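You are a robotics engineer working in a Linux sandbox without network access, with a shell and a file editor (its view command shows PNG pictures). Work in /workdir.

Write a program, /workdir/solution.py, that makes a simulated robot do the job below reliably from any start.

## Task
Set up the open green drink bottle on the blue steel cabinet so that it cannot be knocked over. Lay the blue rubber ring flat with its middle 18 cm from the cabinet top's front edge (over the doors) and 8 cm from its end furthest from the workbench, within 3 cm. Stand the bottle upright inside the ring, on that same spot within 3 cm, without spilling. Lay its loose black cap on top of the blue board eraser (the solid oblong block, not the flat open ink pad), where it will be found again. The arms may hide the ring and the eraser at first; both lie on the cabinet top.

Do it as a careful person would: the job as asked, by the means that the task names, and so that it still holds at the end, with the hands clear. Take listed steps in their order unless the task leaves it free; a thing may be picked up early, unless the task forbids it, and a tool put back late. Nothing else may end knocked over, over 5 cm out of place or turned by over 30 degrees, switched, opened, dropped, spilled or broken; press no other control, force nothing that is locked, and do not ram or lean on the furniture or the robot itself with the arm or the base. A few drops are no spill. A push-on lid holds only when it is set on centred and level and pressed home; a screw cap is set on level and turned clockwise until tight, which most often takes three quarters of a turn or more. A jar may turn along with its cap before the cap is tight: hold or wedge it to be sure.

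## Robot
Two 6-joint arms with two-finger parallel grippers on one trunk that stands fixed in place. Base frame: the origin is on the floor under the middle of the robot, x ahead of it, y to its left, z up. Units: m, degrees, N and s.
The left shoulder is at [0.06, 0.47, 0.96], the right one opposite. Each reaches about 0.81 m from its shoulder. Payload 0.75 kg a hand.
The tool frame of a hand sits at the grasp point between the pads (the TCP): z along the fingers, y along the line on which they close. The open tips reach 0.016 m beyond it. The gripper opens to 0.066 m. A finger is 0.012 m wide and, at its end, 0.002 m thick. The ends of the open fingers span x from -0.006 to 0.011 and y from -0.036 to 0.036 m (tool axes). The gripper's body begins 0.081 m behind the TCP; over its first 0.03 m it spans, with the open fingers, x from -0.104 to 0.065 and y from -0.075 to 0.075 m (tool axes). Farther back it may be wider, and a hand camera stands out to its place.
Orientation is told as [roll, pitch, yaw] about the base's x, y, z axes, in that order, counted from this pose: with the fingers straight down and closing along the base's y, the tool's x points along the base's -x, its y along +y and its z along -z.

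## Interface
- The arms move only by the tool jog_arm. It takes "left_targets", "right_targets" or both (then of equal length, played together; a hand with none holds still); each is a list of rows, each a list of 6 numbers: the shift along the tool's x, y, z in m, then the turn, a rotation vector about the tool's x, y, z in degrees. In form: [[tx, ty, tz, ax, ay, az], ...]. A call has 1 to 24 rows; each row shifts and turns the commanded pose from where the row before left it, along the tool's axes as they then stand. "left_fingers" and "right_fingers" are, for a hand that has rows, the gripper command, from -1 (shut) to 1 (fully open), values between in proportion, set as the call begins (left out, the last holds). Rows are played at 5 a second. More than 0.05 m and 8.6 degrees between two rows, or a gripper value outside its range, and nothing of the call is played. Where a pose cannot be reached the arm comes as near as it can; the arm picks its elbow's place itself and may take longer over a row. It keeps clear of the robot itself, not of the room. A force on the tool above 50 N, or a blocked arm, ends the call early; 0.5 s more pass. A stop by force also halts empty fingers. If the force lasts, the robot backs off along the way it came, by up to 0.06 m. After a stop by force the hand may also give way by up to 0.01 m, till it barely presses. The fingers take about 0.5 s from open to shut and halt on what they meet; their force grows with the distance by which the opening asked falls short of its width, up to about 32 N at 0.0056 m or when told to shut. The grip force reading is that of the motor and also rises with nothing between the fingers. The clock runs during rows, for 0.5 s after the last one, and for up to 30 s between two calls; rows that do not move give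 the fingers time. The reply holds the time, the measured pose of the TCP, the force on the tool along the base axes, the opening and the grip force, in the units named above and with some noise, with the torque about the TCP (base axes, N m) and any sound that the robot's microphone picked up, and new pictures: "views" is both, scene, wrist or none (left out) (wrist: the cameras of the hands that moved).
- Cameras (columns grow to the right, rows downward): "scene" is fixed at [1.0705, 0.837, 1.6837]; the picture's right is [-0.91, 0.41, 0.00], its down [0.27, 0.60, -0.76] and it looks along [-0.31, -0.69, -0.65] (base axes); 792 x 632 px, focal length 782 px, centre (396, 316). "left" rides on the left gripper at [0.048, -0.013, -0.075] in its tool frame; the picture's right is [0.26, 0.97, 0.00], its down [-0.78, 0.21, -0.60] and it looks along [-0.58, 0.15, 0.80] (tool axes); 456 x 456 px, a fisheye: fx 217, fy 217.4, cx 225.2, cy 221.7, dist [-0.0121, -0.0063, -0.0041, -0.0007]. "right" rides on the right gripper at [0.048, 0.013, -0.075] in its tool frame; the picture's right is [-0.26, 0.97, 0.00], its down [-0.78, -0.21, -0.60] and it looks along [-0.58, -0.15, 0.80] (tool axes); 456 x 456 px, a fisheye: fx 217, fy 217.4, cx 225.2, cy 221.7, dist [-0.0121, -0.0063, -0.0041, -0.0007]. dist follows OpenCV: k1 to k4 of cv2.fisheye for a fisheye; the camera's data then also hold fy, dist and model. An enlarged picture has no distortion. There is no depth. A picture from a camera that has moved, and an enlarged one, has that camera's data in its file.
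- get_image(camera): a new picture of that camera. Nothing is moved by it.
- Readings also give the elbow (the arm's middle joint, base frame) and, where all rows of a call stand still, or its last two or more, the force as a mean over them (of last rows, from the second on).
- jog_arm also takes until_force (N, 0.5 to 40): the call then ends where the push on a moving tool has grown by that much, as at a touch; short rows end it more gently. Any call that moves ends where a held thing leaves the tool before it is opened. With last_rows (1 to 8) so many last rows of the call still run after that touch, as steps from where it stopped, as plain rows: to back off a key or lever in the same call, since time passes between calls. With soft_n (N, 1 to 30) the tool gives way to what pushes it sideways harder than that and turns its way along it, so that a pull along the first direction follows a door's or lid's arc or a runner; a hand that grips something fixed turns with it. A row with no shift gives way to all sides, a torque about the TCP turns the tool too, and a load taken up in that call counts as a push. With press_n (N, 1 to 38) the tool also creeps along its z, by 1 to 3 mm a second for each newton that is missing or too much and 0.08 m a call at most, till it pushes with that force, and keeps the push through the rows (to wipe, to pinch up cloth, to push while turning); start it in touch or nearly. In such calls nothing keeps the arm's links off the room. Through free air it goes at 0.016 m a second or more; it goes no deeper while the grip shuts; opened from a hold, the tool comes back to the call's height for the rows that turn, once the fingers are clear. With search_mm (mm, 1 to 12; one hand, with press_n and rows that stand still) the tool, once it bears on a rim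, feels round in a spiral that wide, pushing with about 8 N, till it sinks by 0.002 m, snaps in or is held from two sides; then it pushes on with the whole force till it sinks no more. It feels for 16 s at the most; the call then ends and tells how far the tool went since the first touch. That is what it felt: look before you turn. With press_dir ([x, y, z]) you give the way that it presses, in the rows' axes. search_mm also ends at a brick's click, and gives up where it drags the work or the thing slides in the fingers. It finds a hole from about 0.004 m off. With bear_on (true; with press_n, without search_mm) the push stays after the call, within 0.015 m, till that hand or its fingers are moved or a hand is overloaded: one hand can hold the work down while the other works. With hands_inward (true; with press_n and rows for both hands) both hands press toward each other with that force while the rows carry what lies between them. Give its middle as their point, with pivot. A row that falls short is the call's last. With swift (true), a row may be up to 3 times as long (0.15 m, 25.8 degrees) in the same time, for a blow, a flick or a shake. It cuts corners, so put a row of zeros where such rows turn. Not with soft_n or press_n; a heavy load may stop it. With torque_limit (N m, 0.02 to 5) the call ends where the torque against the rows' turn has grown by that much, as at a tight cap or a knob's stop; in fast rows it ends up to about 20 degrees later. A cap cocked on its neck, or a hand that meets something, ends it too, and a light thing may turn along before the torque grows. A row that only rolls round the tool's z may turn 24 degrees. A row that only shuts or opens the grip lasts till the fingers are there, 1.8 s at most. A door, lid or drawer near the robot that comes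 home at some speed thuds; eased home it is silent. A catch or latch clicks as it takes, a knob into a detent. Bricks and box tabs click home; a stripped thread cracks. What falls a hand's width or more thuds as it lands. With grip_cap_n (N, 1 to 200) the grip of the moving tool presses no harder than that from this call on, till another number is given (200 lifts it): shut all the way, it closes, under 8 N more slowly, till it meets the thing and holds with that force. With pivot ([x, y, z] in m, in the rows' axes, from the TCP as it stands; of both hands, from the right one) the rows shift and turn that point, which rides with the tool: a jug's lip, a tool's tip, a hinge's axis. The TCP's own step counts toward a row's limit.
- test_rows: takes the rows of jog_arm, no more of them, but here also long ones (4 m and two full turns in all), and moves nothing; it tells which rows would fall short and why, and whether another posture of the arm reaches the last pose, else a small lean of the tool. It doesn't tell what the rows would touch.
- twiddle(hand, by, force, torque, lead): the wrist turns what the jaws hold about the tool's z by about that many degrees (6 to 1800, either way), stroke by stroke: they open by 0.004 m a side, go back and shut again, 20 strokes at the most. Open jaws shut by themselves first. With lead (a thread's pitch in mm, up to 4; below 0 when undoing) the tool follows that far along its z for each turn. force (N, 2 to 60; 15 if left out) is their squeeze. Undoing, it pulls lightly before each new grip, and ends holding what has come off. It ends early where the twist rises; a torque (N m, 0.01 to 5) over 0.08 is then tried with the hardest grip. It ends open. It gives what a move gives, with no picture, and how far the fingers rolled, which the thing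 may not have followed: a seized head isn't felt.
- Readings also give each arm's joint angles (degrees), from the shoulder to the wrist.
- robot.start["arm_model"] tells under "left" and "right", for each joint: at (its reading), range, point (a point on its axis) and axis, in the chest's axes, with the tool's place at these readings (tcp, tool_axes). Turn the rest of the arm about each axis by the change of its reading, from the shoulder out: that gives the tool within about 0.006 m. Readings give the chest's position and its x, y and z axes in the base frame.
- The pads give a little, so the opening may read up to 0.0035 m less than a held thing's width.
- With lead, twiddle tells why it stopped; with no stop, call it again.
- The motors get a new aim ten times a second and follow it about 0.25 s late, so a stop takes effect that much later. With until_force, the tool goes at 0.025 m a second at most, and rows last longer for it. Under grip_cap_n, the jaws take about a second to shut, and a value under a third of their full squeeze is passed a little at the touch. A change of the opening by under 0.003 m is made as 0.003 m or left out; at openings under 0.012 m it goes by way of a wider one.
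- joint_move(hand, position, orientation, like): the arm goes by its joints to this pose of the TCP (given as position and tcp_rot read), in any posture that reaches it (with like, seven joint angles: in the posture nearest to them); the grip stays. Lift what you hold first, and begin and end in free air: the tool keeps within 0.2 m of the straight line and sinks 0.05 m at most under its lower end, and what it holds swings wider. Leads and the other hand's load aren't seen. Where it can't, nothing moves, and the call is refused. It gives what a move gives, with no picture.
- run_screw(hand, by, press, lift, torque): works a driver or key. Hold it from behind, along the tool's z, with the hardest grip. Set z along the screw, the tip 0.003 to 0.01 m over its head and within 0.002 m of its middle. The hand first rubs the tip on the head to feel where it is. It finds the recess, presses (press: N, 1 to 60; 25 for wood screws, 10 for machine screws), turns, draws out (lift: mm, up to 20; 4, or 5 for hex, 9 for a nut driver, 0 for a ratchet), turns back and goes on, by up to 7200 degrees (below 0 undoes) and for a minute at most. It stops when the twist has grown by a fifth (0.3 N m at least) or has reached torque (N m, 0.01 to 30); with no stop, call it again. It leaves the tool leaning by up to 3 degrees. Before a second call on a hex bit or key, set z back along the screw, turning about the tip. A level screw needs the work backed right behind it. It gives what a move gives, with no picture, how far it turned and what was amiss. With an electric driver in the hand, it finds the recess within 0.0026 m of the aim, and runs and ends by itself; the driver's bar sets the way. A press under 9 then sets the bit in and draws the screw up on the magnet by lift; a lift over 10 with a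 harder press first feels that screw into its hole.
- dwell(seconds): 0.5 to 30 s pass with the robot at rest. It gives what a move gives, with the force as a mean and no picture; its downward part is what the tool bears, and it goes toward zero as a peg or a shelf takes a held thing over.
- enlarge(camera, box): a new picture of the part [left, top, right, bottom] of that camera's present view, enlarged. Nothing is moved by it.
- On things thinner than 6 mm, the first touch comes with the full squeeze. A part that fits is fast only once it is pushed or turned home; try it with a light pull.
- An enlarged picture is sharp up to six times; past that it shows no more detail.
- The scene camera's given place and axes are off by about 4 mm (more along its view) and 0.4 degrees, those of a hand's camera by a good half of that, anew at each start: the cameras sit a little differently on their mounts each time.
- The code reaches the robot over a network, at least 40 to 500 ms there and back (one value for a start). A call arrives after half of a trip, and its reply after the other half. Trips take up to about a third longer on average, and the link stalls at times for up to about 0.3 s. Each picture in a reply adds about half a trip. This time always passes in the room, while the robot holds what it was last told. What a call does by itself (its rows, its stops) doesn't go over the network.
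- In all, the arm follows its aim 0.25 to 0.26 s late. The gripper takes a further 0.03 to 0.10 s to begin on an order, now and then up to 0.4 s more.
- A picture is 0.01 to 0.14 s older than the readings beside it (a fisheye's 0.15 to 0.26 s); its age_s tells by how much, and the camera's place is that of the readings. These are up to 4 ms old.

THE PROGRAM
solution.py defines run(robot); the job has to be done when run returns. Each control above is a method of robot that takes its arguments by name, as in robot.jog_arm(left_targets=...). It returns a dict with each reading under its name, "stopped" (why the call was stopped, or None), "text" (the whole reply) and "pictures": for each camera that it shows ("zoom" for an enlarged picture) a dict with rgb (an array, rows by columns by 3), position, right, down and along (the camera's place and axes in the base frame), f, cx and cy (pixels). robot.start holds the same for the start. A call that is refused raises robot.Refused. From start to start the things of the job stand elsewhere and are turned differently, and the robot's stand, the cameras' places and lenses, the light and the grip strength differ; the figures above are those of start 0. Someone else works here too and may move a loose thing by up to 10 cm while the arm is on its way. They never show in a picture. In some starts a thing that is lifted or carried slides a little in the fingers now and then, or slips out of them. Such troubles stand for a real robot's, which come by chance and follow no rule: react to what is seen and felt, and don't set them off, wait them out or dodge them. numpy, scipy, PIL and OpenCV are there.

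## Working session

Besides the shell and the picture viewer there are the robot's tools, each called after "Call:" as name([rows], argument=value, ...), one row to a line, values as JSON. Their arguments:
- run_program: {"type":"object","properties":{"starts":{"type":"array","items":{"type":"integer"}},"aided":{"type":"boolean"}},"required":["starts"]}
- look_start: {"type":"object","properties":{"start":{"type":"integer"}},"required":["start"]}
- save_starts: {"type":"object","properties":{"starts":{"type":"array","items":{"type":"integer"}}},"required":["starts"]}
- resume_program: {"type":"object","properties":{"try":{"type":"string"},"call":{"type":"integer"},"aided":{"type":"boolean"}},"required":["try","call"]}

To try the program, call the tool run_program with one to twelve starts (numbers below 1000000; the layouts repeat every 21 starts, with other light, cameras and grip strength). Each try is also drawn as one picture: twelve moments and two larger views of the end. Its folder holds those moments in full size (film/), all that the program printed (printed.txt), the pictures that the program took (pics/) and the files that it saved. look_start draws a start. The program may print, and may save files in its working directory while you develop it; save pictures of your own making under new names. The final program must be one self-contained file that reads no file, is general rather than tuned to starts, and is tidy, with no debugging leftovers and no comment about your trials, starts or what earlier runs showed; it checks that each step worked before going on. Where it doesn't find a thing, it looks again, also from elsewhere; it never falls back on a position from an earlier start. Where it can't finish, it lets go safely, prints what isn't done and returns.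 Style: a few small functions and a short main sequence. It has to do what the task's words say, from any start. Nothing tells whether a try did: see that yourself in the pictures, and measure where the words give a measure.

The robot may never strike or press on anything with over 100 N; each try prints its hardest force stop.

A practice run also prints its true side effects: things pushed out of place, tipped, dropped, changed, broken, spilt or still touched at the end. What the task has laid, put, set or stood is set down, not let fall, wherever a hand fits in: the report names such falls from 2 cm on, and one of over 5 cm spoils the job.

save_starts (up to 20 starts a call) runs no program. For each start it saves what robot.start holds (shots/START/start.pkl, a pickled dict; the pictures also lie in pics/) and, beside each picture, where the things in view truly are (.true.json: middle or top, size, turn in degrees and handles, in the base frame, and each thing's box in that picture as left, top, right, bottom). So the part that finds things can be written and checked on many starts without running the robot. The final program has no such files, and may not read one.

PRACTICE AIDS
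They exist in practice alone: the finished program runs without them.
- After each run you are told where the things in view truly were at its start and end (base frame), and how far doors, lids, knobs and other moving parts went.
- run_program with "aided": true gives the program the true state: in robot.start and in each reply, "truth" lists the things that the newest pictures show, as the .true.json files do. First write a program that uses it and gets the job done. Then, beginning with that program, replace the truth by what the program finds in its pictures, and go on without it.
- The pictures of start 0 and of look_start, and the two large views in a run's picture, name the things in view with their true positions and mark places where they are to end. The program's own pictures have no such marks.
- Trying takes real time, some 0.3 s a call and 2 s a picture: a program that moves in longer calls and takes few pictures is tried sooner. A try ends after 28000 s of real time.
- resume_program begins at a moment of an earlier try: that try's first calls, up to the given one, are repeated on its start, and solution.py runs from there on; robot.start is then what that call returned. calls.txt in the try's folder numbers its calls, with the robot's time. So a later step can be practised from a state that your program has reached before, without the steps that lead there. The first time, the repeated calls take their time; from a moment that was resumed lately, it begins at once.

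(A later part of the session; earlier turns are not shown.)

Call:
run_program(starts=[21,22,23,24,25,26,27,28,29,30,31,32], aided=true)

```text
start 21: the program ran to its end; ended at 165 s after 138 calls; force stops 0; side effects: none; picture: runs/016_start21/film.png
truly, at the start (base frame, m): ball ring middle [0.627, -0.137, 0.91], turned 139.0 degrees; steel cabinet top top [0.778, 0.151, 0.9], turned -136.0 degrees; drink bottle middle [0.414, 0.055, 0.994], turned -119.0 degrees; lid middle [0.501, 0.138, 0.908], turned 134.0 degrees; board eraser middle [0.671, 0.085, 0.915], turned -31.0 degrees
truly, at the end (base frame, m): ball ring middle [0.546, -0.023, 0.91], turned 172.0 degrees; steel cabinet top top [0.778, 0.151, 0.9], turned -136.0 degrees; drink bottle middle [0.546, -0.021, 0.994], turned -133.0 degrees; lid middle [0.676, 0.085, 0.938], turned 153.0 degrees; board eraser middle [0.672, 0.084, 0.915], turned -31.0 degrees
Done.

start 22: the program ran to its end; ended at 274 s after 179 calls; force stops 0; side effects: none; picture: runs/016_start22/film.png
truly, at the start (base frame, m): ball ring middle [0.652, -0.019, 0.905], turned 142.0 degrees; steel cabinet top top [0.768, 0.271, 0.894], turned -128.0 degrees; drink bottle middle [0.428, 0.119, 0.988], turned 119.0 degrees; lid middle [0.495, 0.218, 0.902], turned 142.0 degrees; board eraser middle [0.691, 0.183, 0.909], turned -45.0 degrees
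truly, at the end (base frame, m): ball ring middle [0.563, 0.07, 0.905], turned 154.0 degrees; steel cabinet top top [0.768, 0.271, 0.894], turned -128.0 degrees; drink bottle middle [0.564, 0.069, 0.988], turned 107.0 degrees; lid middle [0.695, 0.182, 0.932], turned 136.0 degrees; board eraser middle [0.692, 0.183, 0.909], turned -45.0 degrees
Trouble: the cap is no longer where it was
Trouble: the cap is no longer where it was
Trouble: the cap is no longer where it was
Done.

start 23: the program ran to its end; ended at 197 s after 142 calls; force stops 0; side effects: none; picture: runs/016_start23/film.png
truly, at the start (base frame, m): ball ring middle [0.634, -0.192, 0.911], turned 131.0 degrees; steel cabinet top top [0.802, 0.072, 0.9], turned -139.0 degrees; drink bottle middle [0.458, 0.003, 0.994], turned -85.0 degrees; lid middle [0.525, 0.071, 0.908], turned 131.0 degrees; board eraser middle [0.65, 0.108, 0.915], turned 128.0 degrees
truly, at the end (base frame, m): ball ring middle [0.561, -0.087, 0.911], turned 149.0 degrees; steel cabinet top top [0.802, 0.072, 0.9], turned -139.0 degrees; drink bottle middle [0.563, -0.085, 0.994], turned -98.0 degrees; lid middle [0.652, 0.107, 0.938], turned 140.0 degrees; board eraser middle [0.651, 0.107, 0.915], turned 128.0 degrees
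Done.

start 24: the program ran to its end; ended at 176 s after 141 calls; force stops 0; side effects: none; picture: runs/016_start24/film.png
truly, at the start (base frame, m): ball ring middle [0.626, -0.15, 0.914], turned -37.0 degrees; steel cabinet top top [0.781, 0.107, 0.903], turned -137.0 degrees; drink bottle middle [0.409, 0.015, 0.997], turned 153.0 degrees; lid middle [0.503, 0.098, 0.911], turned 133.0 degrees; board eraser middle [0.67, 0.032, 0.918], turned -1.0 degrees
truly, at the end (base frame, m): ball ring middle [0.544, -0.058, 0.914], turned -23.0 degrees; steel cabinet top top [0.781, 0.107, 0.903], turned -137.0 degrees; drink bottle middle [0.545, -0.057, 0.997], turned 140.0 degrees; lid middle [0.674, 0.029, 0.941], turned 112.0 degrees; board eraser middle [0.672, 0.032, 0.918], turned -1.0 degrees
truly, parts that move: right steel cabinet door turns from 0 (shut) to 105 (open) degrees: 0 at the start, 0 to 0 on the way, 0 at the end
Done.

start 25: the program ran to its end; ended at 182 s after 146 calls; force stops 0; side effects: none; picture: runs/016_start25/film.png
truly, at the start (base frame, m): ball ring middle [0.645, -0.145, 0.907], turned 136.0 degrees; steel cabinet top top [0.796, 0.093, 0.896], turned -139.0 degrees; drink bottle middle [0.429, 0.013, 0.99], turned -167.0 degrees; lid middle [0.518, 0.092, 0.904], turned 131.0 degrees; board eraser middle [0.691, 0.048, 0.911], turned 72.0 degrees
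truly, at the end (base frame, m): ball ring middle [0.553, -0.063, 0.907], turned 154.0 degrees; steel cabinet top top [0.796, 0.093, 0.896], turned -139.0 degrees; drink bottle middle [0.554, -0.064, 0.99], turned -179.0 degrees; lid middle [0.691, 0.048, 0.934], turned 152.0 degrees; board eraser middle [0.692, 0.047, 0.911], turned 72.0 degrees
truly, parts that move: right steel cabinet door turns from 0 (shut) to 105 (open) degrees: 0 at the start, 0 to 0 on the way, 0 at the end
Done.

start 26: the program ran to its end; ended at 176 s after 144 calls; force stops 0; side effects: none; picture: runs/016_start26/film.png
truly, at the start (base frame, m): ball ring middle [0.623, -0.054, 0.913], turned -118.0 degrees; steel cabinet top top [0.719, 0.23, 0.902], turned -129.0 degrees; drink bottle middle [0.368, 0.087, 0.996], turned -80.0 degrees; lid middle [0.446, 0.18, 0.91], turned 141.0 degrees; board eraser middle [0.632, 0.172, 0.917], turned -91.0 degrees
truly, at the end (base frame, m): ball ring middle [0.505, 0.031, 0.913], turned -85.0 degrees; steel cabinet top top [0.719, 0.23, 0.902], turned -129.0 degrees; drink bottle middle [0.506, 0.031, 0.996], turned -96.0 degrees; lid middle [0.637, 0.169, 0.94], turned 151.0 degrees; board eraser middle [0.635, 0.17, 0.917], turned -90.0 degrees
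Done.

start 27: the program ran to its end; ended at 307 s after 199 calls; force stops 0; side effects: none; picture: runs/016_start27/film.png
truly, at the start (base frame, m): ball ring middle [0.662, -0.118, 0.919], turned 52.0 degrees; steel cabinet top top [0.793, 0.159, 0.908], turned -134.0 degrees; drink bottle middle [0.45, 0.081, 1.002], turned 139.0 degrees; lid middle [0.517, 0.135, 0.916], turned 136.0 degrees; board eraser middle [0.726, 0.157, 0.923], turned -11.0 degrees
truly, at the end (base frame, m): ball ring middle [0.563, -0.023, 0.919], turned 88.0 degrees; steel cabinet top top [0.793, 0.159, 0.908], turned -134.0 degrees; drink bottle middle [0.564, -0.022, 1.002], turned 126.0 degrees; lid middle [0.728, 0.156, 0.946], turned 162.0 degrees; board eraser middle [0.727, 0.156, 0.923], turned -11.0 degrees
truly, parts that move: right steel cabinet door turns from 0 (shut) to 105 (open) degrees: 0 at the start, 0 to 0 on the way, 0 at the end
Trouble: the ring is no longer where it was
Done.

start 28: the program ran to its end; ended at 182 s after 143 calls; force stops 0; side effects: none; picture: runs/016_start28/film.png
truly, at the start (base frame, m): ball ring middle [0.628, -0.092, 0.911], turned -131.0 degrees; steel cabinet top top [0.813, 0.155, 0.9], turned -139.0 degrees; drink bottle middle [0.456, 0.086, 0.994], turned 117.0 degrees; lid middle [0.535, 0.154, 0.908], turned 131.0 degrees; board eraser middle [0.682, 0.088, 0.915], turned 97.0 degrees
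truly, at the end (base frame, m): ball ring middle [0.572, -0.005, 0.911], turned -122.0 degrees; steel cabinet top top [0.813, 0.155, 0.9], turned -139.0 degrees; drink bottle middle [0.574, -0.003, 0.994], turned 106.0 degrees; lid middle [0.678, 0.091, 0.938], turned 138.0 degrees; board eraser middle [0.682, 0.089, 0.915], turned 97.0 degrees
Done.

start 29: the program ran to its end; ended at 199 s after 156 calls; force stops 0; side effects: none; picture: runs/016_start29/film.png
truly, at the start (base frame, m): ball ring middle [0.641, -0.095, 0.909], turned 130.0 degrees; steel cabinet top top [0.813, 0.166, 0.899], turned -140.0 degrees; drink bottle middle [0.462, 0.097, 0.992], turned -173.0 degrees; lid middle [0.536, 0.169, 0.906], turned 130.0 degrees; board eraser middle [0.695, 0.077, 0.913], turned -119.0 degrees
truly, at the end (base frame, m): ball ring middle [0.567, 0.014, 0.909], turned 168.0 degrees; steel cabinet top top [0.813, 0.166, 0.899], turned -140.0 degrees; drink bottle middle [0.568, 0.014, 0.992], turned 176.0 degrees; lid middle [0.694, 0.08, 0.936], turned 96.0 degrees; board eraser middle [0.695, 0.077, 0.913], turned -119.0 degrees
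truly, parts that move: right steel cabinet door turns from 0 (shut) to 105 (open) degrees: 0 at the start, 0 to 0 on the way, 0 at the end
Trouble: the ring is no longer where it was
Done.

start 30: the program ran to its end; ended at 228 s after 139 calls; force stops 0; side effects: none; picture: runs/016_start30/film.png
truly, at the start (base frame, m): ball ring middle [0.661, -0.117, 0.907], turned -130.0 degrees; steel cabinet top top [0.797, 0.186, 0.896], turned -131.0 degrees; drink bottle middle [0.46, 0.07, 0.99], turned 109.0 degrees; lid middle [0.522, 0.145, 0.904], turned 139.0 degrees; board eraser middle [0.68, 0.092, 0.911], turned 106.0 degrees
truly, at the end (base frame, m): ball ring middle [0.579, -0.006, 0.907], turned -108.0 degrees; steel cabinet top top [0.797, 0.186, 0.896], turned -131.0 degrees; drink bottle middle [0.579, -0.006, 0.99], turned 98.0 degrees; lid middle [0.682, 0.091, 0.934], turned 149.0 degrees; board eraser middle [0.681, 0.091, 0.911], turned 106.0 degrees
Done.

start 31: the program ran to its end; ended at 208 s after 151 calls; force stops 0; side effects: none; picture: runs/016_start31/film.png
truly, at the start (base frame, m): ball ring middle [0.647, -0.157, 0.909], turned 37.0 degrees; steel cabinet top top [0.753, 0.067, 0.899], turned -141.0 degrees; drink bottle middle [0.396, 0.008, 0.993], turned 121.0 degrees; lid middle [0.476, 0.077, 0.907], turned 129.0 degrees; board eraser middle [0.61, 0.02, 0.914], turned 10.0 degrees
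truly, at the end (base frame, m): ball ring middle [0.5, -0.076, 0.909], turned 76.0 degrees; steel cabinet top top [0.753, 0.067, 0.899], turned -141.0 degrees; drink bottle middle [0.502, -0.073, 0.993], turned 107.0 degrees; lid middle [0.613, 0.017, 0.937], turned 138.0 degrees; board eraser middle [0.611, 0.018, 0.914], turned 10.0 degrees
Trouble: the ring is no longer where it was
Done.

start 32: the program ran to its end; ended at 183 s after 146 calls; force stops 0; side effects: none; picture: runs/016_start32/film.png
truly, at the start (base frame, m): ball ring middle [0.602, -0.056, 0.902], turned 138.0 degrees; steel cabinet top top [0.738, 0.226, 0.891], turned -132.0 degrees; drink bottle middle [0.388, 0.1, 0.985], turned 82.0 degrees; lid middle [0.462, 0.192, 0.899], turned 138.0 degrees; board eraser middle [0.636, 0.18, 0.906], turned 175.0 degrees; index card middle [0.727, 0.425, 0.893], turned -132.0 degrees
truly, at the end (base frame, m): ball ring middle [0.519, 0.042, 0.902], turned 159.0 degrees; steel cabinet top top [0.738, 0.226, 0.891], turned -132.0 degrees; drink bottle middle [0.519, 0.041, 0.985], turned 71.0 degrees; lid middle [0.638, 0.178, 0.929], turned 146.0 degrees; board eraser middle [0.638, 0.178, 0.906], turned 175.0 degrees
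Done.
```

```bash
cd /workdir/dev && wc -l src/*.py && cat src/a_vision.py
```

```text
  354 src/a_vision.py
  148 src/b_world.py
  280 src/c_arm.py
  303 src/d_task.py
   30 src/z_dev.py
 1115 total
"""Lay the ring on its spot on the cabinet, stand the bottle in it and lay the cap on the eraser.

Things are found by matching their known outlines to picture edges, and all places are kept in the scene
camera's frame. The arms' readings are only rough, so a hand locates itself with its own camera before a grip.
"""
from itertools import product

import cv2
import numpy as np
from scipy.spatial.transform import Rotation

UP = np.array([0.0, 0.0, 1.0])


class Trouble(Exception):
    """A step did not work out."""


# ---------------------------------------------------------------- geometry

def unit(v):
    return v / (np.linalg.norm(v, axis=-1, keepdims=True) + 1e-12)


def level(v):
    return v * [1, 1, 0]


def apart(a, b):
    return np.linalg.norm(a - b)


def turn(vector):
    """The matrix of a rotation vector in degrees."""
    return Rotation.from_rotvec(vector, degrees=True).as_matrix()


def turn_vector(matrix):
    return Rotation.from_matrix(matrix).as_rotvec(degrees=True)


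def grid(step, *half_ranges):
    """The points of a centred grid, as rows."""
    ticks = [np.arange(-round(half / step), round(half / step) + 1) * step for half in half_ranges]
    return np.stack(np.meshgrid(*ticks, indexing="ij"), -1).reshape(-1, len(ticks))


def subdivide(points, step):
    parts = [np.linspace(a, b, int(np.linalg.norm((b - a)[:2]) / step) + 1, endpoint=False)
             for a, b in zip(points[:-1], points[1:])]
    return np.vstack(parts + [points[-1:]])


def sweep(path, profile):
    """Points of an (outward, height) profile at each (x, y, outward x, outward y) station of a path."""
    plan = path[:, None, :2] + path[:, None, 2:] * profile[:, :1]
    return np.dstack([plan, np.broadcast_to(profile[:, 1], plan.shape[:2])])


def spread_evenly(lengths, count):
    """Indices of `count` pieces that lie evenly along a line made of pieces of these lengths."""
    return np.searchsorted(np.cumsum(lengths), (np.arange(count) + 0.5) / count * lengths.sum())


class Solid:
    """A profile of (outward, height) points in mm, swept round a point or a rectangular core.

    The `probes` are swept likewise and give the points that must show the solid's colour.
    """

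    def __init__(self, name, colour, profile, probes, core=(0, 0)):
        self.name, self.colour = name, colour
        self.profile, self.core = np.array(profile) / 1000, np.array(core) / 1000
        self.height = self.profile[:, 1].max()
        self.radius = self.profile[:, 0].max() + np.linalg.norm(self.core)
        angles = np.radians(np.arange(2.5, 365, 5))
        outward = np.c_[np.cos(angles), np.sin(angles)]
        path = subdivide(np.c_[np.sign(outward) * self.core, outward], max(0.004, self.radius / 40))[:-1]
        self.mesh = sweep(path, subdivide(self.profile, 0.004))
        along = np.roll(self.mesh, -1, 0) - self.mesh
        self.normals = unit(np.cross(along[:, :-1] + along[:, 1:], np.diff(self.mesh, axis=1)))
        stations = spread_evenly(np.linalg.norm(along[:, 1], axis=1), 48 // len(probes))
        self.probes = sweep(path[stations], np.array(probes) / 1000).reshape(-1, 3)

    def distance(self, points):
        """The signed distance of points from the surface."""
        outward = np.linalg.norm(np.maximum(np.abs(points[..., :2]) - self.core, 0), axis=-1)
        q = np.stack([outward + 1e-6, points[..., 2]], -1)[..., None, :] - self.profile[:-1]
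        side = np.diff(self.profile, axis=0)
        share = np.clip((q * side).sum(-1) / (side * side).sum(-1), 0, 1)
        gap = np.linalg.norm(q - share[..., None] * side, axis=-1).min(-1)
        spanned = (q[..., 1] > 0) != (q[..., 1] > side[:, 1])
        crossed = spanned & ((q[..., 1] * side[:, 0] - q[..., 0] * side[:, 1]) * side[:, 1] > 0)
        return np.where(crossed.sum(-1) % 2, -gap, gap)

    def outline(self, eye):
        """The silhouette and crease pieces seen from an eye: middles, spans, and which lie in the foot's shadow."""
        mesh, normals = self.mesh, self.normals
        front = ((eye - mesh[:, :-1]) * normals).sum(-1) > 0
        sharp = (normals[:, :-1] * normals[:, 1:]).sum(-1) < 0.3
        i, j = np.nonzero((front[:, :-1] != front[:, 1:]) | (front[:, 1:] & sharp))
        k, m = np.nonzero(front != np.roll(front, 1, 0))
        first = np.vstack([mesh[i, j + 1], mesh[k, m]])
        second = np.vstack([mesh[(i + 1) % len(mesh), j + 1], mesh[k, m + 1]])
        middles, spans = (first + second) / 2, second - first
        rays = middles + np.geomspace(0.004, 0.12, 14)[:, None, None] * unit(eye - middles)
        seen = (self.distance(rays).min(0) > -0.0003) & (np.linalg.norm(spans, axis=1) > 0.0012)
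        return middles[seen], spans[seen], middles[seen, 2] < min(0.009, self.height - 0.005)


class Fingers:
    """The edges of the open fingers that a hand's camera sees, in the tool frame."""
    colour, height = "black", 0.0
    probes = np.array([[0.003, y, z] for y in (-0.036, 0.036) for z in (0.01, 0.005, 0.0, -0.005)])
    EDGES = np.array([[(-1.4, 33, 16), (-24.9, 39.6, -50)], [(-1.4, 33, 16), (8.1, 33, 16)],
                      [(-2.3, 36.1, -15), (-16.6, 40.1, -55)], [(5.1, 36.1, -15), (11.1, 39.1, -45)],
                      [(-6.2, 40.2, -55.9), (16.8, 40.2, -55.9)], [(8.1, 36.4, 16), (18.8, 57.3, -35)]]) / 1000

    def outline(self, eye):
        edges = np.vstack([self.EDGES, self.EDGES * [1, -1, 1]])
        ends = np.linspace(edges[:, 0], edges[:, 1], 12)
        middles, spans = ((ends[1:] + ends[:-1]) / 2).reshape(-1, 3), np.diff(ends, axis=0).reshape(-1, 3)
        return middles, spans, np.zeros(len(middles), bool)


class Group:
    """Several things taken as one rigid shape, with its origin at the first."""

    def __init__(self, things):
        self.things = [thing.moved(-things[0].place) for thing in things]
        self.colour, self.height = things[0].shape.colour, things[0].shape.height
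        self.probes = self.things[0].placed(things[0].shape.probes)

    def outline(self, eye):
        parts = []
        for thing in self.things:
            pieces = thing.outline(eye)
            seen = ~hidden(pieces[0], eye, [t for t in self.things if t is not thing and t.shape is not TOP])
            parts.append([piece[seen] for piece in pieces])
        return [np.concatenate(column) for column in zip(*parts)]


FINGERS = Fingers()
TUBE = np.radians(np.arange(0, 361, 15))
RING = Solid("ring", "blue", np.c_[52 + 10.8 * np.sin(TUBE), 10.7 - 10.7 * np.cos(TUBE)], [(52, 18)])
BOTTLE = Solid("bottle", "green", [
    (0, 0), (32, 0), (34.7, 1.5), (36, 3.7), (36, 47.5), (32.25, 75.4), (36, 108), (36, 138.2), (27.15, 163.8),
    (27.15, 169.5), (29.3, 169.5), (30.1, 170.7), (29.3, 172), (27.15, 172), (27.15, 187.6), (0, 187.6)],
    [(28, 20), (28, 100), (28, 140), (18, 182)])
CAP = Solid("cap", "black", [(0, 0), (29.8, 0), (29.6, 15.3), (0, 15.3)], [(26, 8), (12, 8)])
ERASER = Solid("eraser", "blue", [
    (0, 0), (3.8, 0), (2, 8), (4.3, 9.5), (5, 12), (5, 24.5), (4, 27.4), (2.2, 29), (0, 29.6)],
    [(8, 36), (16, 46)], core=(21, 56))  # blue also just outside it, unlike the ink pad in its dark case
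TOP = Solid("cabinet top", "blue", [(0, -1), (1, -1), (1, 0), (0, 0)], [(-10, 0)], core=(374.5, 223.3))


class Thing:
    """A shape with the place of its origin (for a solid, the middle of its foot) and its axes."""

    def __init__(self, shape, place, axes=np.eye(3)):
        self.shape, self.place, self.axes = shape, np.array(place, float), axes
        self.support = 0.0

    def at(self, height):
        return self.place + self.axes[:, 2] * height

    def middle(self):
        return self.at(self.shape.height / 2)

    def lean(self):
        return np.degrees(np.arccos(min(1.0, self.axes[2, 2])))

    def moved(self, shift, rotation=(0, 0, 0)):
        return Thing(self.shape, self.place + shift, turn(rotation) @ self.axes)

    def local(self, points):
        return (points - self.place) @ self.axes

    def placed(self, points):
        return points @ self.axes.T + self.place

    def toward(self, goal, share):
        return self.moved(share * (goal.place - self.place), share * turn_vector(goal.axes @ self.axes.T))

    def carried(self, before, after):
        """Where this thing gets to if it moves rigidly with another that goes from `before` to `after`."""
        return Thing(self.shape, after.placed(before.local(self.place)), after.axes @ before.axes.T @ self.axes)

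    def distance(self, points):
        return self.shape.distance(self.local(points))

    def outline(self, eye):
        middles, spans, shadowed = self.shape.outline(self.local(eye))
        return self.placed(middles), spans @ self.axes.T, shadowed


def hidden(points, eye, things):
    """Which points the things hide from an eye."""
    covered, rays = np.zeros(len(points), bool), unit(eye - points)
    for thing in things:
        nearest = ((thing.middle() - points) * rays).sum(1)
        ways = nearest + np.linspace(-1, 1, 15)[:, None] * np.hypot(thing.shape.radius, thing.shape.height / 2)
        covered |= thing.distance(points + np.maximum(ways, 0.003)[..., None] * rays).min(0) < 0.002
    return covered


# ---------------------------------------------------------------- matching shapes to pictures

class View:
    """A picture with its camera; `valid` marks the pixels that may be used."""

    def __init__(self, picture):
        self.data = picture
        self.eye = np.array(picture["position"], float)
        self.axes = np.array([picture["right"], picture["down"], picture["along"]], float).T
        self.rgb = cv2.GaussianBlur(picture["rgb"].astype(np.float32), (0, 0), 0.8)
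        self.valid = np.ones(self.rgb.shape[:2], np.float32)

    def project(self, points):
        data, q = self.data, (points - self.eye) @ self.axes
        if data.get("model") == "fisheye":
            off = np.hypot(q[..., 0], q[..., 1]) + 1e-9
            angle = np.arctan2(off, q[..., 2])
            scale = angle * np.polyval([*data["dist"][::-1], 1], np.minimum(angle, 1.4) ** 2) / off
        else:
            scale = 1 / np.maximum(q[..., 2], 0.01)
        focal = np.array([data["f"], data.get("fy", data["f"])])
        return q[..., :2] * scale[..., None] * focal + [data["cx"] - 0.5, data["cy"] - 0.5]

    def pixel_size(self, point):
        return np.linalg.norm(point - self.eye) / self.data["f"]

    def blank(self, corners):
        """Leave out the pixels that a convex body with these corners covers."""
        hull = cv2.convexHull(np.clip(self.project(corners), -20000, 20000).astype(np.int32))
        cv2.polylines(cv2.fillConvexPoly(self.valid, hull, 0), [hull], True, 0, 7)

    def outline(self, thing, hiders, whole=False):
        """A thing's usable outline pieces: middles, picture normals, picture lengths, and which are shadowed."""
        points, spans, shadowed = thing.outline(self.eye)
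        seen = ~hidden(points, self.eye, hiders) & (whole or sample(self.valid, self.project(points)[None])[0] > 0.99)
        step = (self.project(points + spans / 2) - self.project(points - spans / 2))[seen]
        return points[seen], unit(step[:, ::-1] * [1, -1]), np.linalg.norm(step, axis=1), shadowed[seen]

    def mask(self, colour):
        red, green, blue = np.moveaxis(self.rgb + 4, 2, 0)
        masks = {"green": (green > 1.25 * red) & (green > 1.08 * blue),
                 "blue": (blue > 1.35 * red) & (blue > 1.1 * green)}
        masks["black"] = ~masks["green"] & ((blue < 1.35 * red) | (blue < 40)) & (green < 125)
        return masks[colour] * self.valid

    def edge_field(self):
        """The direction of the edge at each pixel as a doubled angle, with a length of up to one."""
        logs = np.log(self.rgb + 20)
        logs = 2 * logs - logs.mean(2, keepdims=True)
        gx, gy = cv2.Sobel(logs, -1, 1, 0) / 8, cv2.Sobel(logs, -1, 0, 1) / 8
        xx, xy, yy = (gx * gx).sum(2), (gx * gy).sum(2), (gy * gy).sum(2)
        grain = 5 * np.median((xx + yy)[self.valid > 0]) + 1e-4
        return np.dstack([xx - yy, 2 * xy]) * (self.valid / (xx + yy + grain))[..., None]


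def sample(image, pixels):
    """Interpolated image values at a table of pixel positions; zero outside the image."""
    pixels = np.clip(pixels, -9, 9999).astype(np.float32)
    return np.concatenate([cv2.remap(image, pixels[i:i + 30000], None, cv2.INTER_LINEAR)
                           for i in range(0, len(pixels), 30000)])


def search(view, guesses, step, shifts=np.zeros(3), rotations=np.zeros(3), hiders=(), count=1):
    """The best distinct matches of edges and colour among guesses, each tried with rows of shifts or rotations."""
    (shifts, rotations), whole = np.broadcast_arrays(shifts, rotations), np.abs(shifts).max() > 0.1
    mask, step_px = view.mask(guesses[0].shape.colour), step / view.pixel_size(guesses[0].middle())
    field = view.edge_field() * cv2.dilate(mask, np.ones((5, 5)))[..., None]
    maps = np.dstack([cv2.GaussianBlur(field, (0, 0), max(0.7, 0.45 * step_px)), mask, view.valid])
    scores, centres = np.zeros((len(guesses), len(shifts))), np.zeros((len(guesses), len(shifts), 2))
    for guess, score, centre in zip(guesses, scores, centres):
        points, normals, lengths, _ = view.outline(guess, hiders, whole)
        if len(points) < 20:
            continue
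        picks = spread_evenly(lengths, 80)
        points, (nx, ny) = np.vstack([points[picks], guess.placed(guess.shape.probes)]), normals[picks].T
        pixels = view.project((points - guess.place) @ turn(-rotations) + guess.place + shifts[:, None])
        edges, probes = np.split(sample(maps, pixels), [80], axis=1)
        score += (edges[..., 0] * (nx * nx - ny * ny) + edges[..., 1] * 2 * nx * ny).sum(1)
        score /= 20 + 0.75 * edges[..., 3].sum(1)
        score *= 0.1 + 0.9 * (probes[..., 2].sum(1) / (probes[..., 3].sum(1) + 1)) ** 2
        centre += pixels.mean(1)
    matches = []
    for _ in range(count):
        i, j = np.unravel_index(scores.argmax(), scores.shape)
        matches.append(guesses[i].moved(shifts[j], rotations[j]))
        matches[-1].score = scores[i, j]  #DEV
        scores[np.linalg.norm(centres - centres[i, j], axis=-1) < (6 if whole else 2) * step_px] = -1
    return matches


def edge_offsets(view, pixels, normals, reach, shadowed):
    """For outline pixels, the way along the normal to the clearest edge nearby, and that edge's contrast."""
    steps = np.arange(-reach - 2, reach + 2.1, 0.5)
    line = pixels[:, None] + steps[:, None] * normals[:, None]
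    sideways = (normals[:, ::-1] * [1, -1])[:, None]
    colours = sum(sample(view.rgb, line + k * sideways) for k in range(-2, 3)) / 5
    change = colours[:, 2:] - colours[:, :-2]
    in_brightness = (change * unit(colours[:, 1:-1] + 8)).sum(-1) ** 2
    in_hue = np.maximum((change * change).sum(-1) - in_brightness, 0)
    slope = np.sqrt(6 * in_hue + in_brightness * ~shadowed[:, None]) * 100 / (colours.mean((1, 2))[:, None] + 30)
    steps, before, here, after = steps[2:-2], slope[:, :-2], slope[:, 1:-1], slope[:, 2:]
    merit = np.sqrt(here) * (here >= before) * (here >= after) * np.exp(-(steps / reach) ** 2)
    pick = np.arange(len(pixels)), merit.argmax(1)
    fine = (after - before)[pick] / (np.abs(2 * here - before - after)[pick] + 1e-6) / 4
    return steps[pick[1]] + np.clip(fine, -0.25, 0.25), here[pick] * (merit[pick] > 0)


def fit(view, guess, slack, reach, hiders=()):
    """Pull a thing's outline onto edges within reach. slack: the doubt in its x, y, z (m) and turns (degrees).

    The result's `support` is the share of its outline that came to lie on edges.
    """
    slack, state, thing = np.array(slack, float), np.zeros(6), guess
    pixel = view.pixel_size(guess.middle())
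    for reach_px in np.geomspace(max(reach / pixel, 3), max(0.0008 / pixel, 2), 8):
        points, normals, lengths, shadowed = view.outline(thing, hiders)
        if len(points) < 20:
            return guess.moved(0)
        pixels = view.project(points)
        offsets, contrast = edge_offsets(view, pixels, normals, reach_px, shadowed)
        motions = [*np.eye(3), *(np.radians(np.cross(axis, points - thing.place)) for axis in np.eye(3))]
        effect = np.stack([((view.project(points + 1e-5 * m) - pixels) * normals).sum(1) * 1e5
                           for m in motions], 1) * slack
        trust, step = lengths / lengths.mean() * np.clip(contrast / 6, 0, 1) ** 2, np.zeros(6)
        for spread in np.geomspace(reach_px, reach_px / 4, 5):
            weighted = effect.T * (0.2 * trust / (1 + ((offsets - effect @ step) / spread) ** 2) ** 2)
            step = np.linalg.solve(weighted @ effect + np.eye(6), weighted @ offsets - state)
        state += step
        thing = guess.moved((state * slack)[:3], (state * slack)[3:])
    on_edge = (np.abs(offsets - effect @ step) < reach_px / 2.5) & (contrast > 3)
    thing.support = float(np.average(on_edge, weights=lengths * np.where(shadowed, 0.3, 1)))
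    thing.dbg = points, offsets - effect @ step, contrast, normals  #DEV
    thing.score = getattr(guess, 'score', 0)  #DEV
    return thing


def clearest(fits, enough=0.85):
    """The first fit with enough support, or else the one with most."""
    tried = []
    for thing in fits:
        tried.append(thing)
        if thing.support > enough:
            break
    return max(tried, key=lambda thing: thing.support)


def best_fit(view, guesses, slack, reach, hiders=()):
    return clearest(fit(view, guess, slack, reach, hiders) for guess in guesses)
```

```bash
cd /workdir/dev && cat src/b_world.py
```

```text
# ---------------------------------------------------------------- the cabinet and what is on it

CABINET_HEIGHT = 0.9
# In the cabinet top's frame: x toward the workbench, y toward the doors, z up.
RING_SPOT = np.array([-0.37 + 0.08, 0.22 - 0.18, 0.0])
CABINET_BLOCK = np.array([(-0.37, -0.22, -0.9), (0.37, 0.22, 0.0)])
WALL_BLOCK = np.array([(-3.0, -1.0, -0.9), (3.0, -0.225, 2.0)])
FIRST_AID_BLOCK = np.array([(-0.185, -0.23, 0.345), (0.19, -0.062, 0.8)])
SEEN, PLAIN = 0.4, 0.85  # the shares of an outline on edges from which a thing is seen, and seen beyond doubt
RESTING, AFLOAT = [0.01, 0.01, 0.0001, 0.05, 0.05, 3], [0.03, 0.03, 0.03, 3, 3, 0]


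def block_corners(block):
    return np.stack(np.meshgrid(*block.T), -1).reshape(-1, 3)


def block_distance(block, points):
    beyond = np.abs(points - block.mean(0)) - (block[1] - block[0]) / 2
    return np.linalg.norm(np.maximum(beyond, 0), axis=-1) + np.minimum(beyond.max(-1), 0)


class Scene:
    """The cabinet top and the last seen places of the things on it."""

    def __init__(self, robot):
        self.robot, self.top, self.things = robot, None, {}
        self.camera = View(robot.start["pictures"]["scene"])

    def view(self, thing=None):
        """A new scene picture, enlarged round a thing if one is given."""
        if thing is None:
            view = View(self.robot.get_image(camera="scene")["pictures"]["scene"])
        else:
            size = np.array(self.camera.valid.shape[::-1])
            half = max(0.085, thing.shape.height / 2 + 0.025) / self.camera.pixel_size(thing.middle())
            middle = np.clip(self.camera.project(thing.middle()), half, size - half)
            box = np.r_[middle - half, middle + half].astype(int).tolist()
            view = View(self.robot.enlarge(camera="scene", box=box)["pictures"]["zoom"])
        if self.top is not None:
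            view.blank(self.top.placed(block_corners(FIRST_AID_BLOCK)))
        return view

    def others(self, shape):
        return [thing for thing in self.things.values() if thing.shape is not shape]

    def find_top(self):
        """Find the cabinet top as the blue oblong of its size."""
        view = self.view()
        spots = grid(0.02, 0.6, 0.7, 0) + [0.7, 0, CABINET_HEIGHT]
        blue = spots[sample(view.mask("blue"), view.project(spots)[None])[0] > 0.5]
        if not len(blue):
            raise Trouble("the cabinet is not to be seen")
        guesses = [Thing(TOP, np.median(blue, 0), turn(UP * yaw)) for yaw in range(0, 180, 3)]
        top = search(view, guesses, 0.016, grid(0.016, 0.26, 0.26, 0))[0]
        # The back stands against the wall, so the doors are on the robot's side.
        top = top.moved(0, UP * (180 if top.local(np.zeros(3))[1] < 0 else 0))
        view.blank(top.placed(block_corners(FIRST_AID_BLOCK)))
        guesses = [top.moved((top.place - view.eye) * farther, UP * yaw)
                   for yaw in grid(0.75, 3) for farther in grid(0.01, 0.03)]
        top = search(view, guesses, 0.005, grid(0.005, 0.06, 0.06, 0))[0]
        # A seam near each end looks like an edge, so the end is put where the blue stops.
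        strips = grid(0.002, 0.04, 0.16, 0).reshape(41, -1, 3) + [-TOP.core[0], 0.04, 0]
        blue = sample(view.mask("blue"), view.project(top.placed(strips))) > 0.5
        if blue[-1].any():
            top = top.moved(top.axes[:, 0] * (0.041 - 0.002 * np.median(blue[:, blue[-1]].sum(0))))
        self.top = fit(view, top, [0.02, 0.02, 0.02, 0.4, 0.4, 1], 0.008)
        if self.top.support < SEEN:
            raise Trouble("the cabinet top is not to be seen")

    def range_top(self):
        """Set the top's distance from the camera by the apparent size of the bottle, which is seen more sharply."""
        bottle = self.measure(self.need(BOTTLE), AFLOAT)
        if bottle.support > SEEN:
            eye = self.camera.eye
            self.top = self.top.moved((eye - self.top.place) * self.top.local(bottle.place)[2] / self.top.local(eye)[2])
            self.things[BOTTLE] = bottle

    def measure(self, guess, slack, doubt=0.03):
        """Fit a thing in an enlarged picture, near where it is thought to be."""
        view, hiders = self.view(guess), self.others(guess.shape)
        keep('measure', view, self, guess.shape, guess.place, guess.axes, slack is AFLOAT, doubt)  #DEV
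        here = fit(view, guess, slack, 0.004, hiders)
        if here.support > PLAIN:
            return here
        plane, turns = guess.axes, grid(2.5, 0, 0, 5 if guess.shape is ERASER else 0)
        if slack is AFLOAT:
            plane, turns = view.axes, grid(3, 6, 6, 0)
        matches = search(view, [guess.moved(0, rotation) for rotation in turns], 0.002,
                         grid(0.002, doubt, doubt, 0) @ plane.T, hiders=hiders, count=4)
        beside = best_fit(view, matches, slack, 0.004, hiders)
        return beside if beside.support > here.support + 0.08 else here

    def rested(self, thing, height=0.0):
        """The thing lying flat straight below, at a height over the top."""
        yaw = np.degrees(np.arctan2(*(thing.axes[:, 0] @ self.top.axes)[1::-1]))
        return Thing(thing.shape, self.top.placed(level(self.top.local(thing.place)) + UP * height),
                     self.top.axes @ turn(UP * yaw))

    def sweep_top(self, view, shape, count):
        """The best matches for a shape that lies anywhere on the top."""
        middle = np.array([-0.18, 0.0, 0.0])
        guesses = [Thing(shape, self.top.placed(middle), self.top.axes @ turn(UP * yaw))
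                   for yaw in (np.arange(0, 180, 7.5) if shape is ERASER else [0])]
        return search(view, guesses, 0.005, (grid(0.005, 0.36, 0.21, 0) - middle) @ self.top.axes.T, count=count)

    def guesses(self, shape):
        if shape in self.things:
            yield self.things[shape]
        if shape is CAP and ERASER in self.things:
            yield Thing(CAP, self.things[ERASER].at(ERASER.height), self.top.axes)
        yield from self.sweep_top(self.view(), shape, 3)

    def note(self, thing):
        """Keep a thing's place if it is seen there, else forget it."""
        log('find', thing, self.top.local(thing.place) * 1e3)  #DEV
        self.things.pop(thing.shape, None)
        if thing.support > SEEN:
            self.things[thing.shape] = thing
        return thing.support > SEEN

    def find(self, shape):
        """Look for a resting thing where it was last, then all over the top. False if it is not seen."""
        return self.note(clearest((self.measure(guess, RESTING) for guess in self.guesses(shape)), 0.62))

    def recheck(self, shape):
        """Whether a thing is still "there", is "moved" or is "unseen"."""
        seen = self.measure(self.things[shape], RESTING, 0.05)
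        log('check', seen, (seen.place - self.things[shape].place) * 1e3)  #DEV
        if seen.support < SEEN:
            return "unseen"
        return "moved" if apart(seen.place, self.things[shape].place) > 0.008 else "there"

    def need(self, shape):
        if shape not in self.things and not self.find(shape):
            raise Trouble(f"the {shape.name} is not to be seen")
        return self.things[shape]

    def clearance(self, points, radii, skip=()):
        """For poses x spheres: the least gap to each obstacle as a share of the gap that is wished for there."""
        local = self.top.local(points)
        gaps = [(block_distance(WALL_BLOCK, local), 0.03), (block_distance(FIRST_AID_BLOCK, local), 0.04)]
        if TOP not in skip:
            gaps.append((block_distance(CABINET_BLOCK, local), 0.012))
        gaps += [(thing.distance(points), 0.04 if shape is BOTTLE else 0.015)
                 for shape, thing in self.things.items() if shape not in skip]
        return np.stack([(gap - radii).min(-1) / wish for gap, wish in gaps], -1)
```

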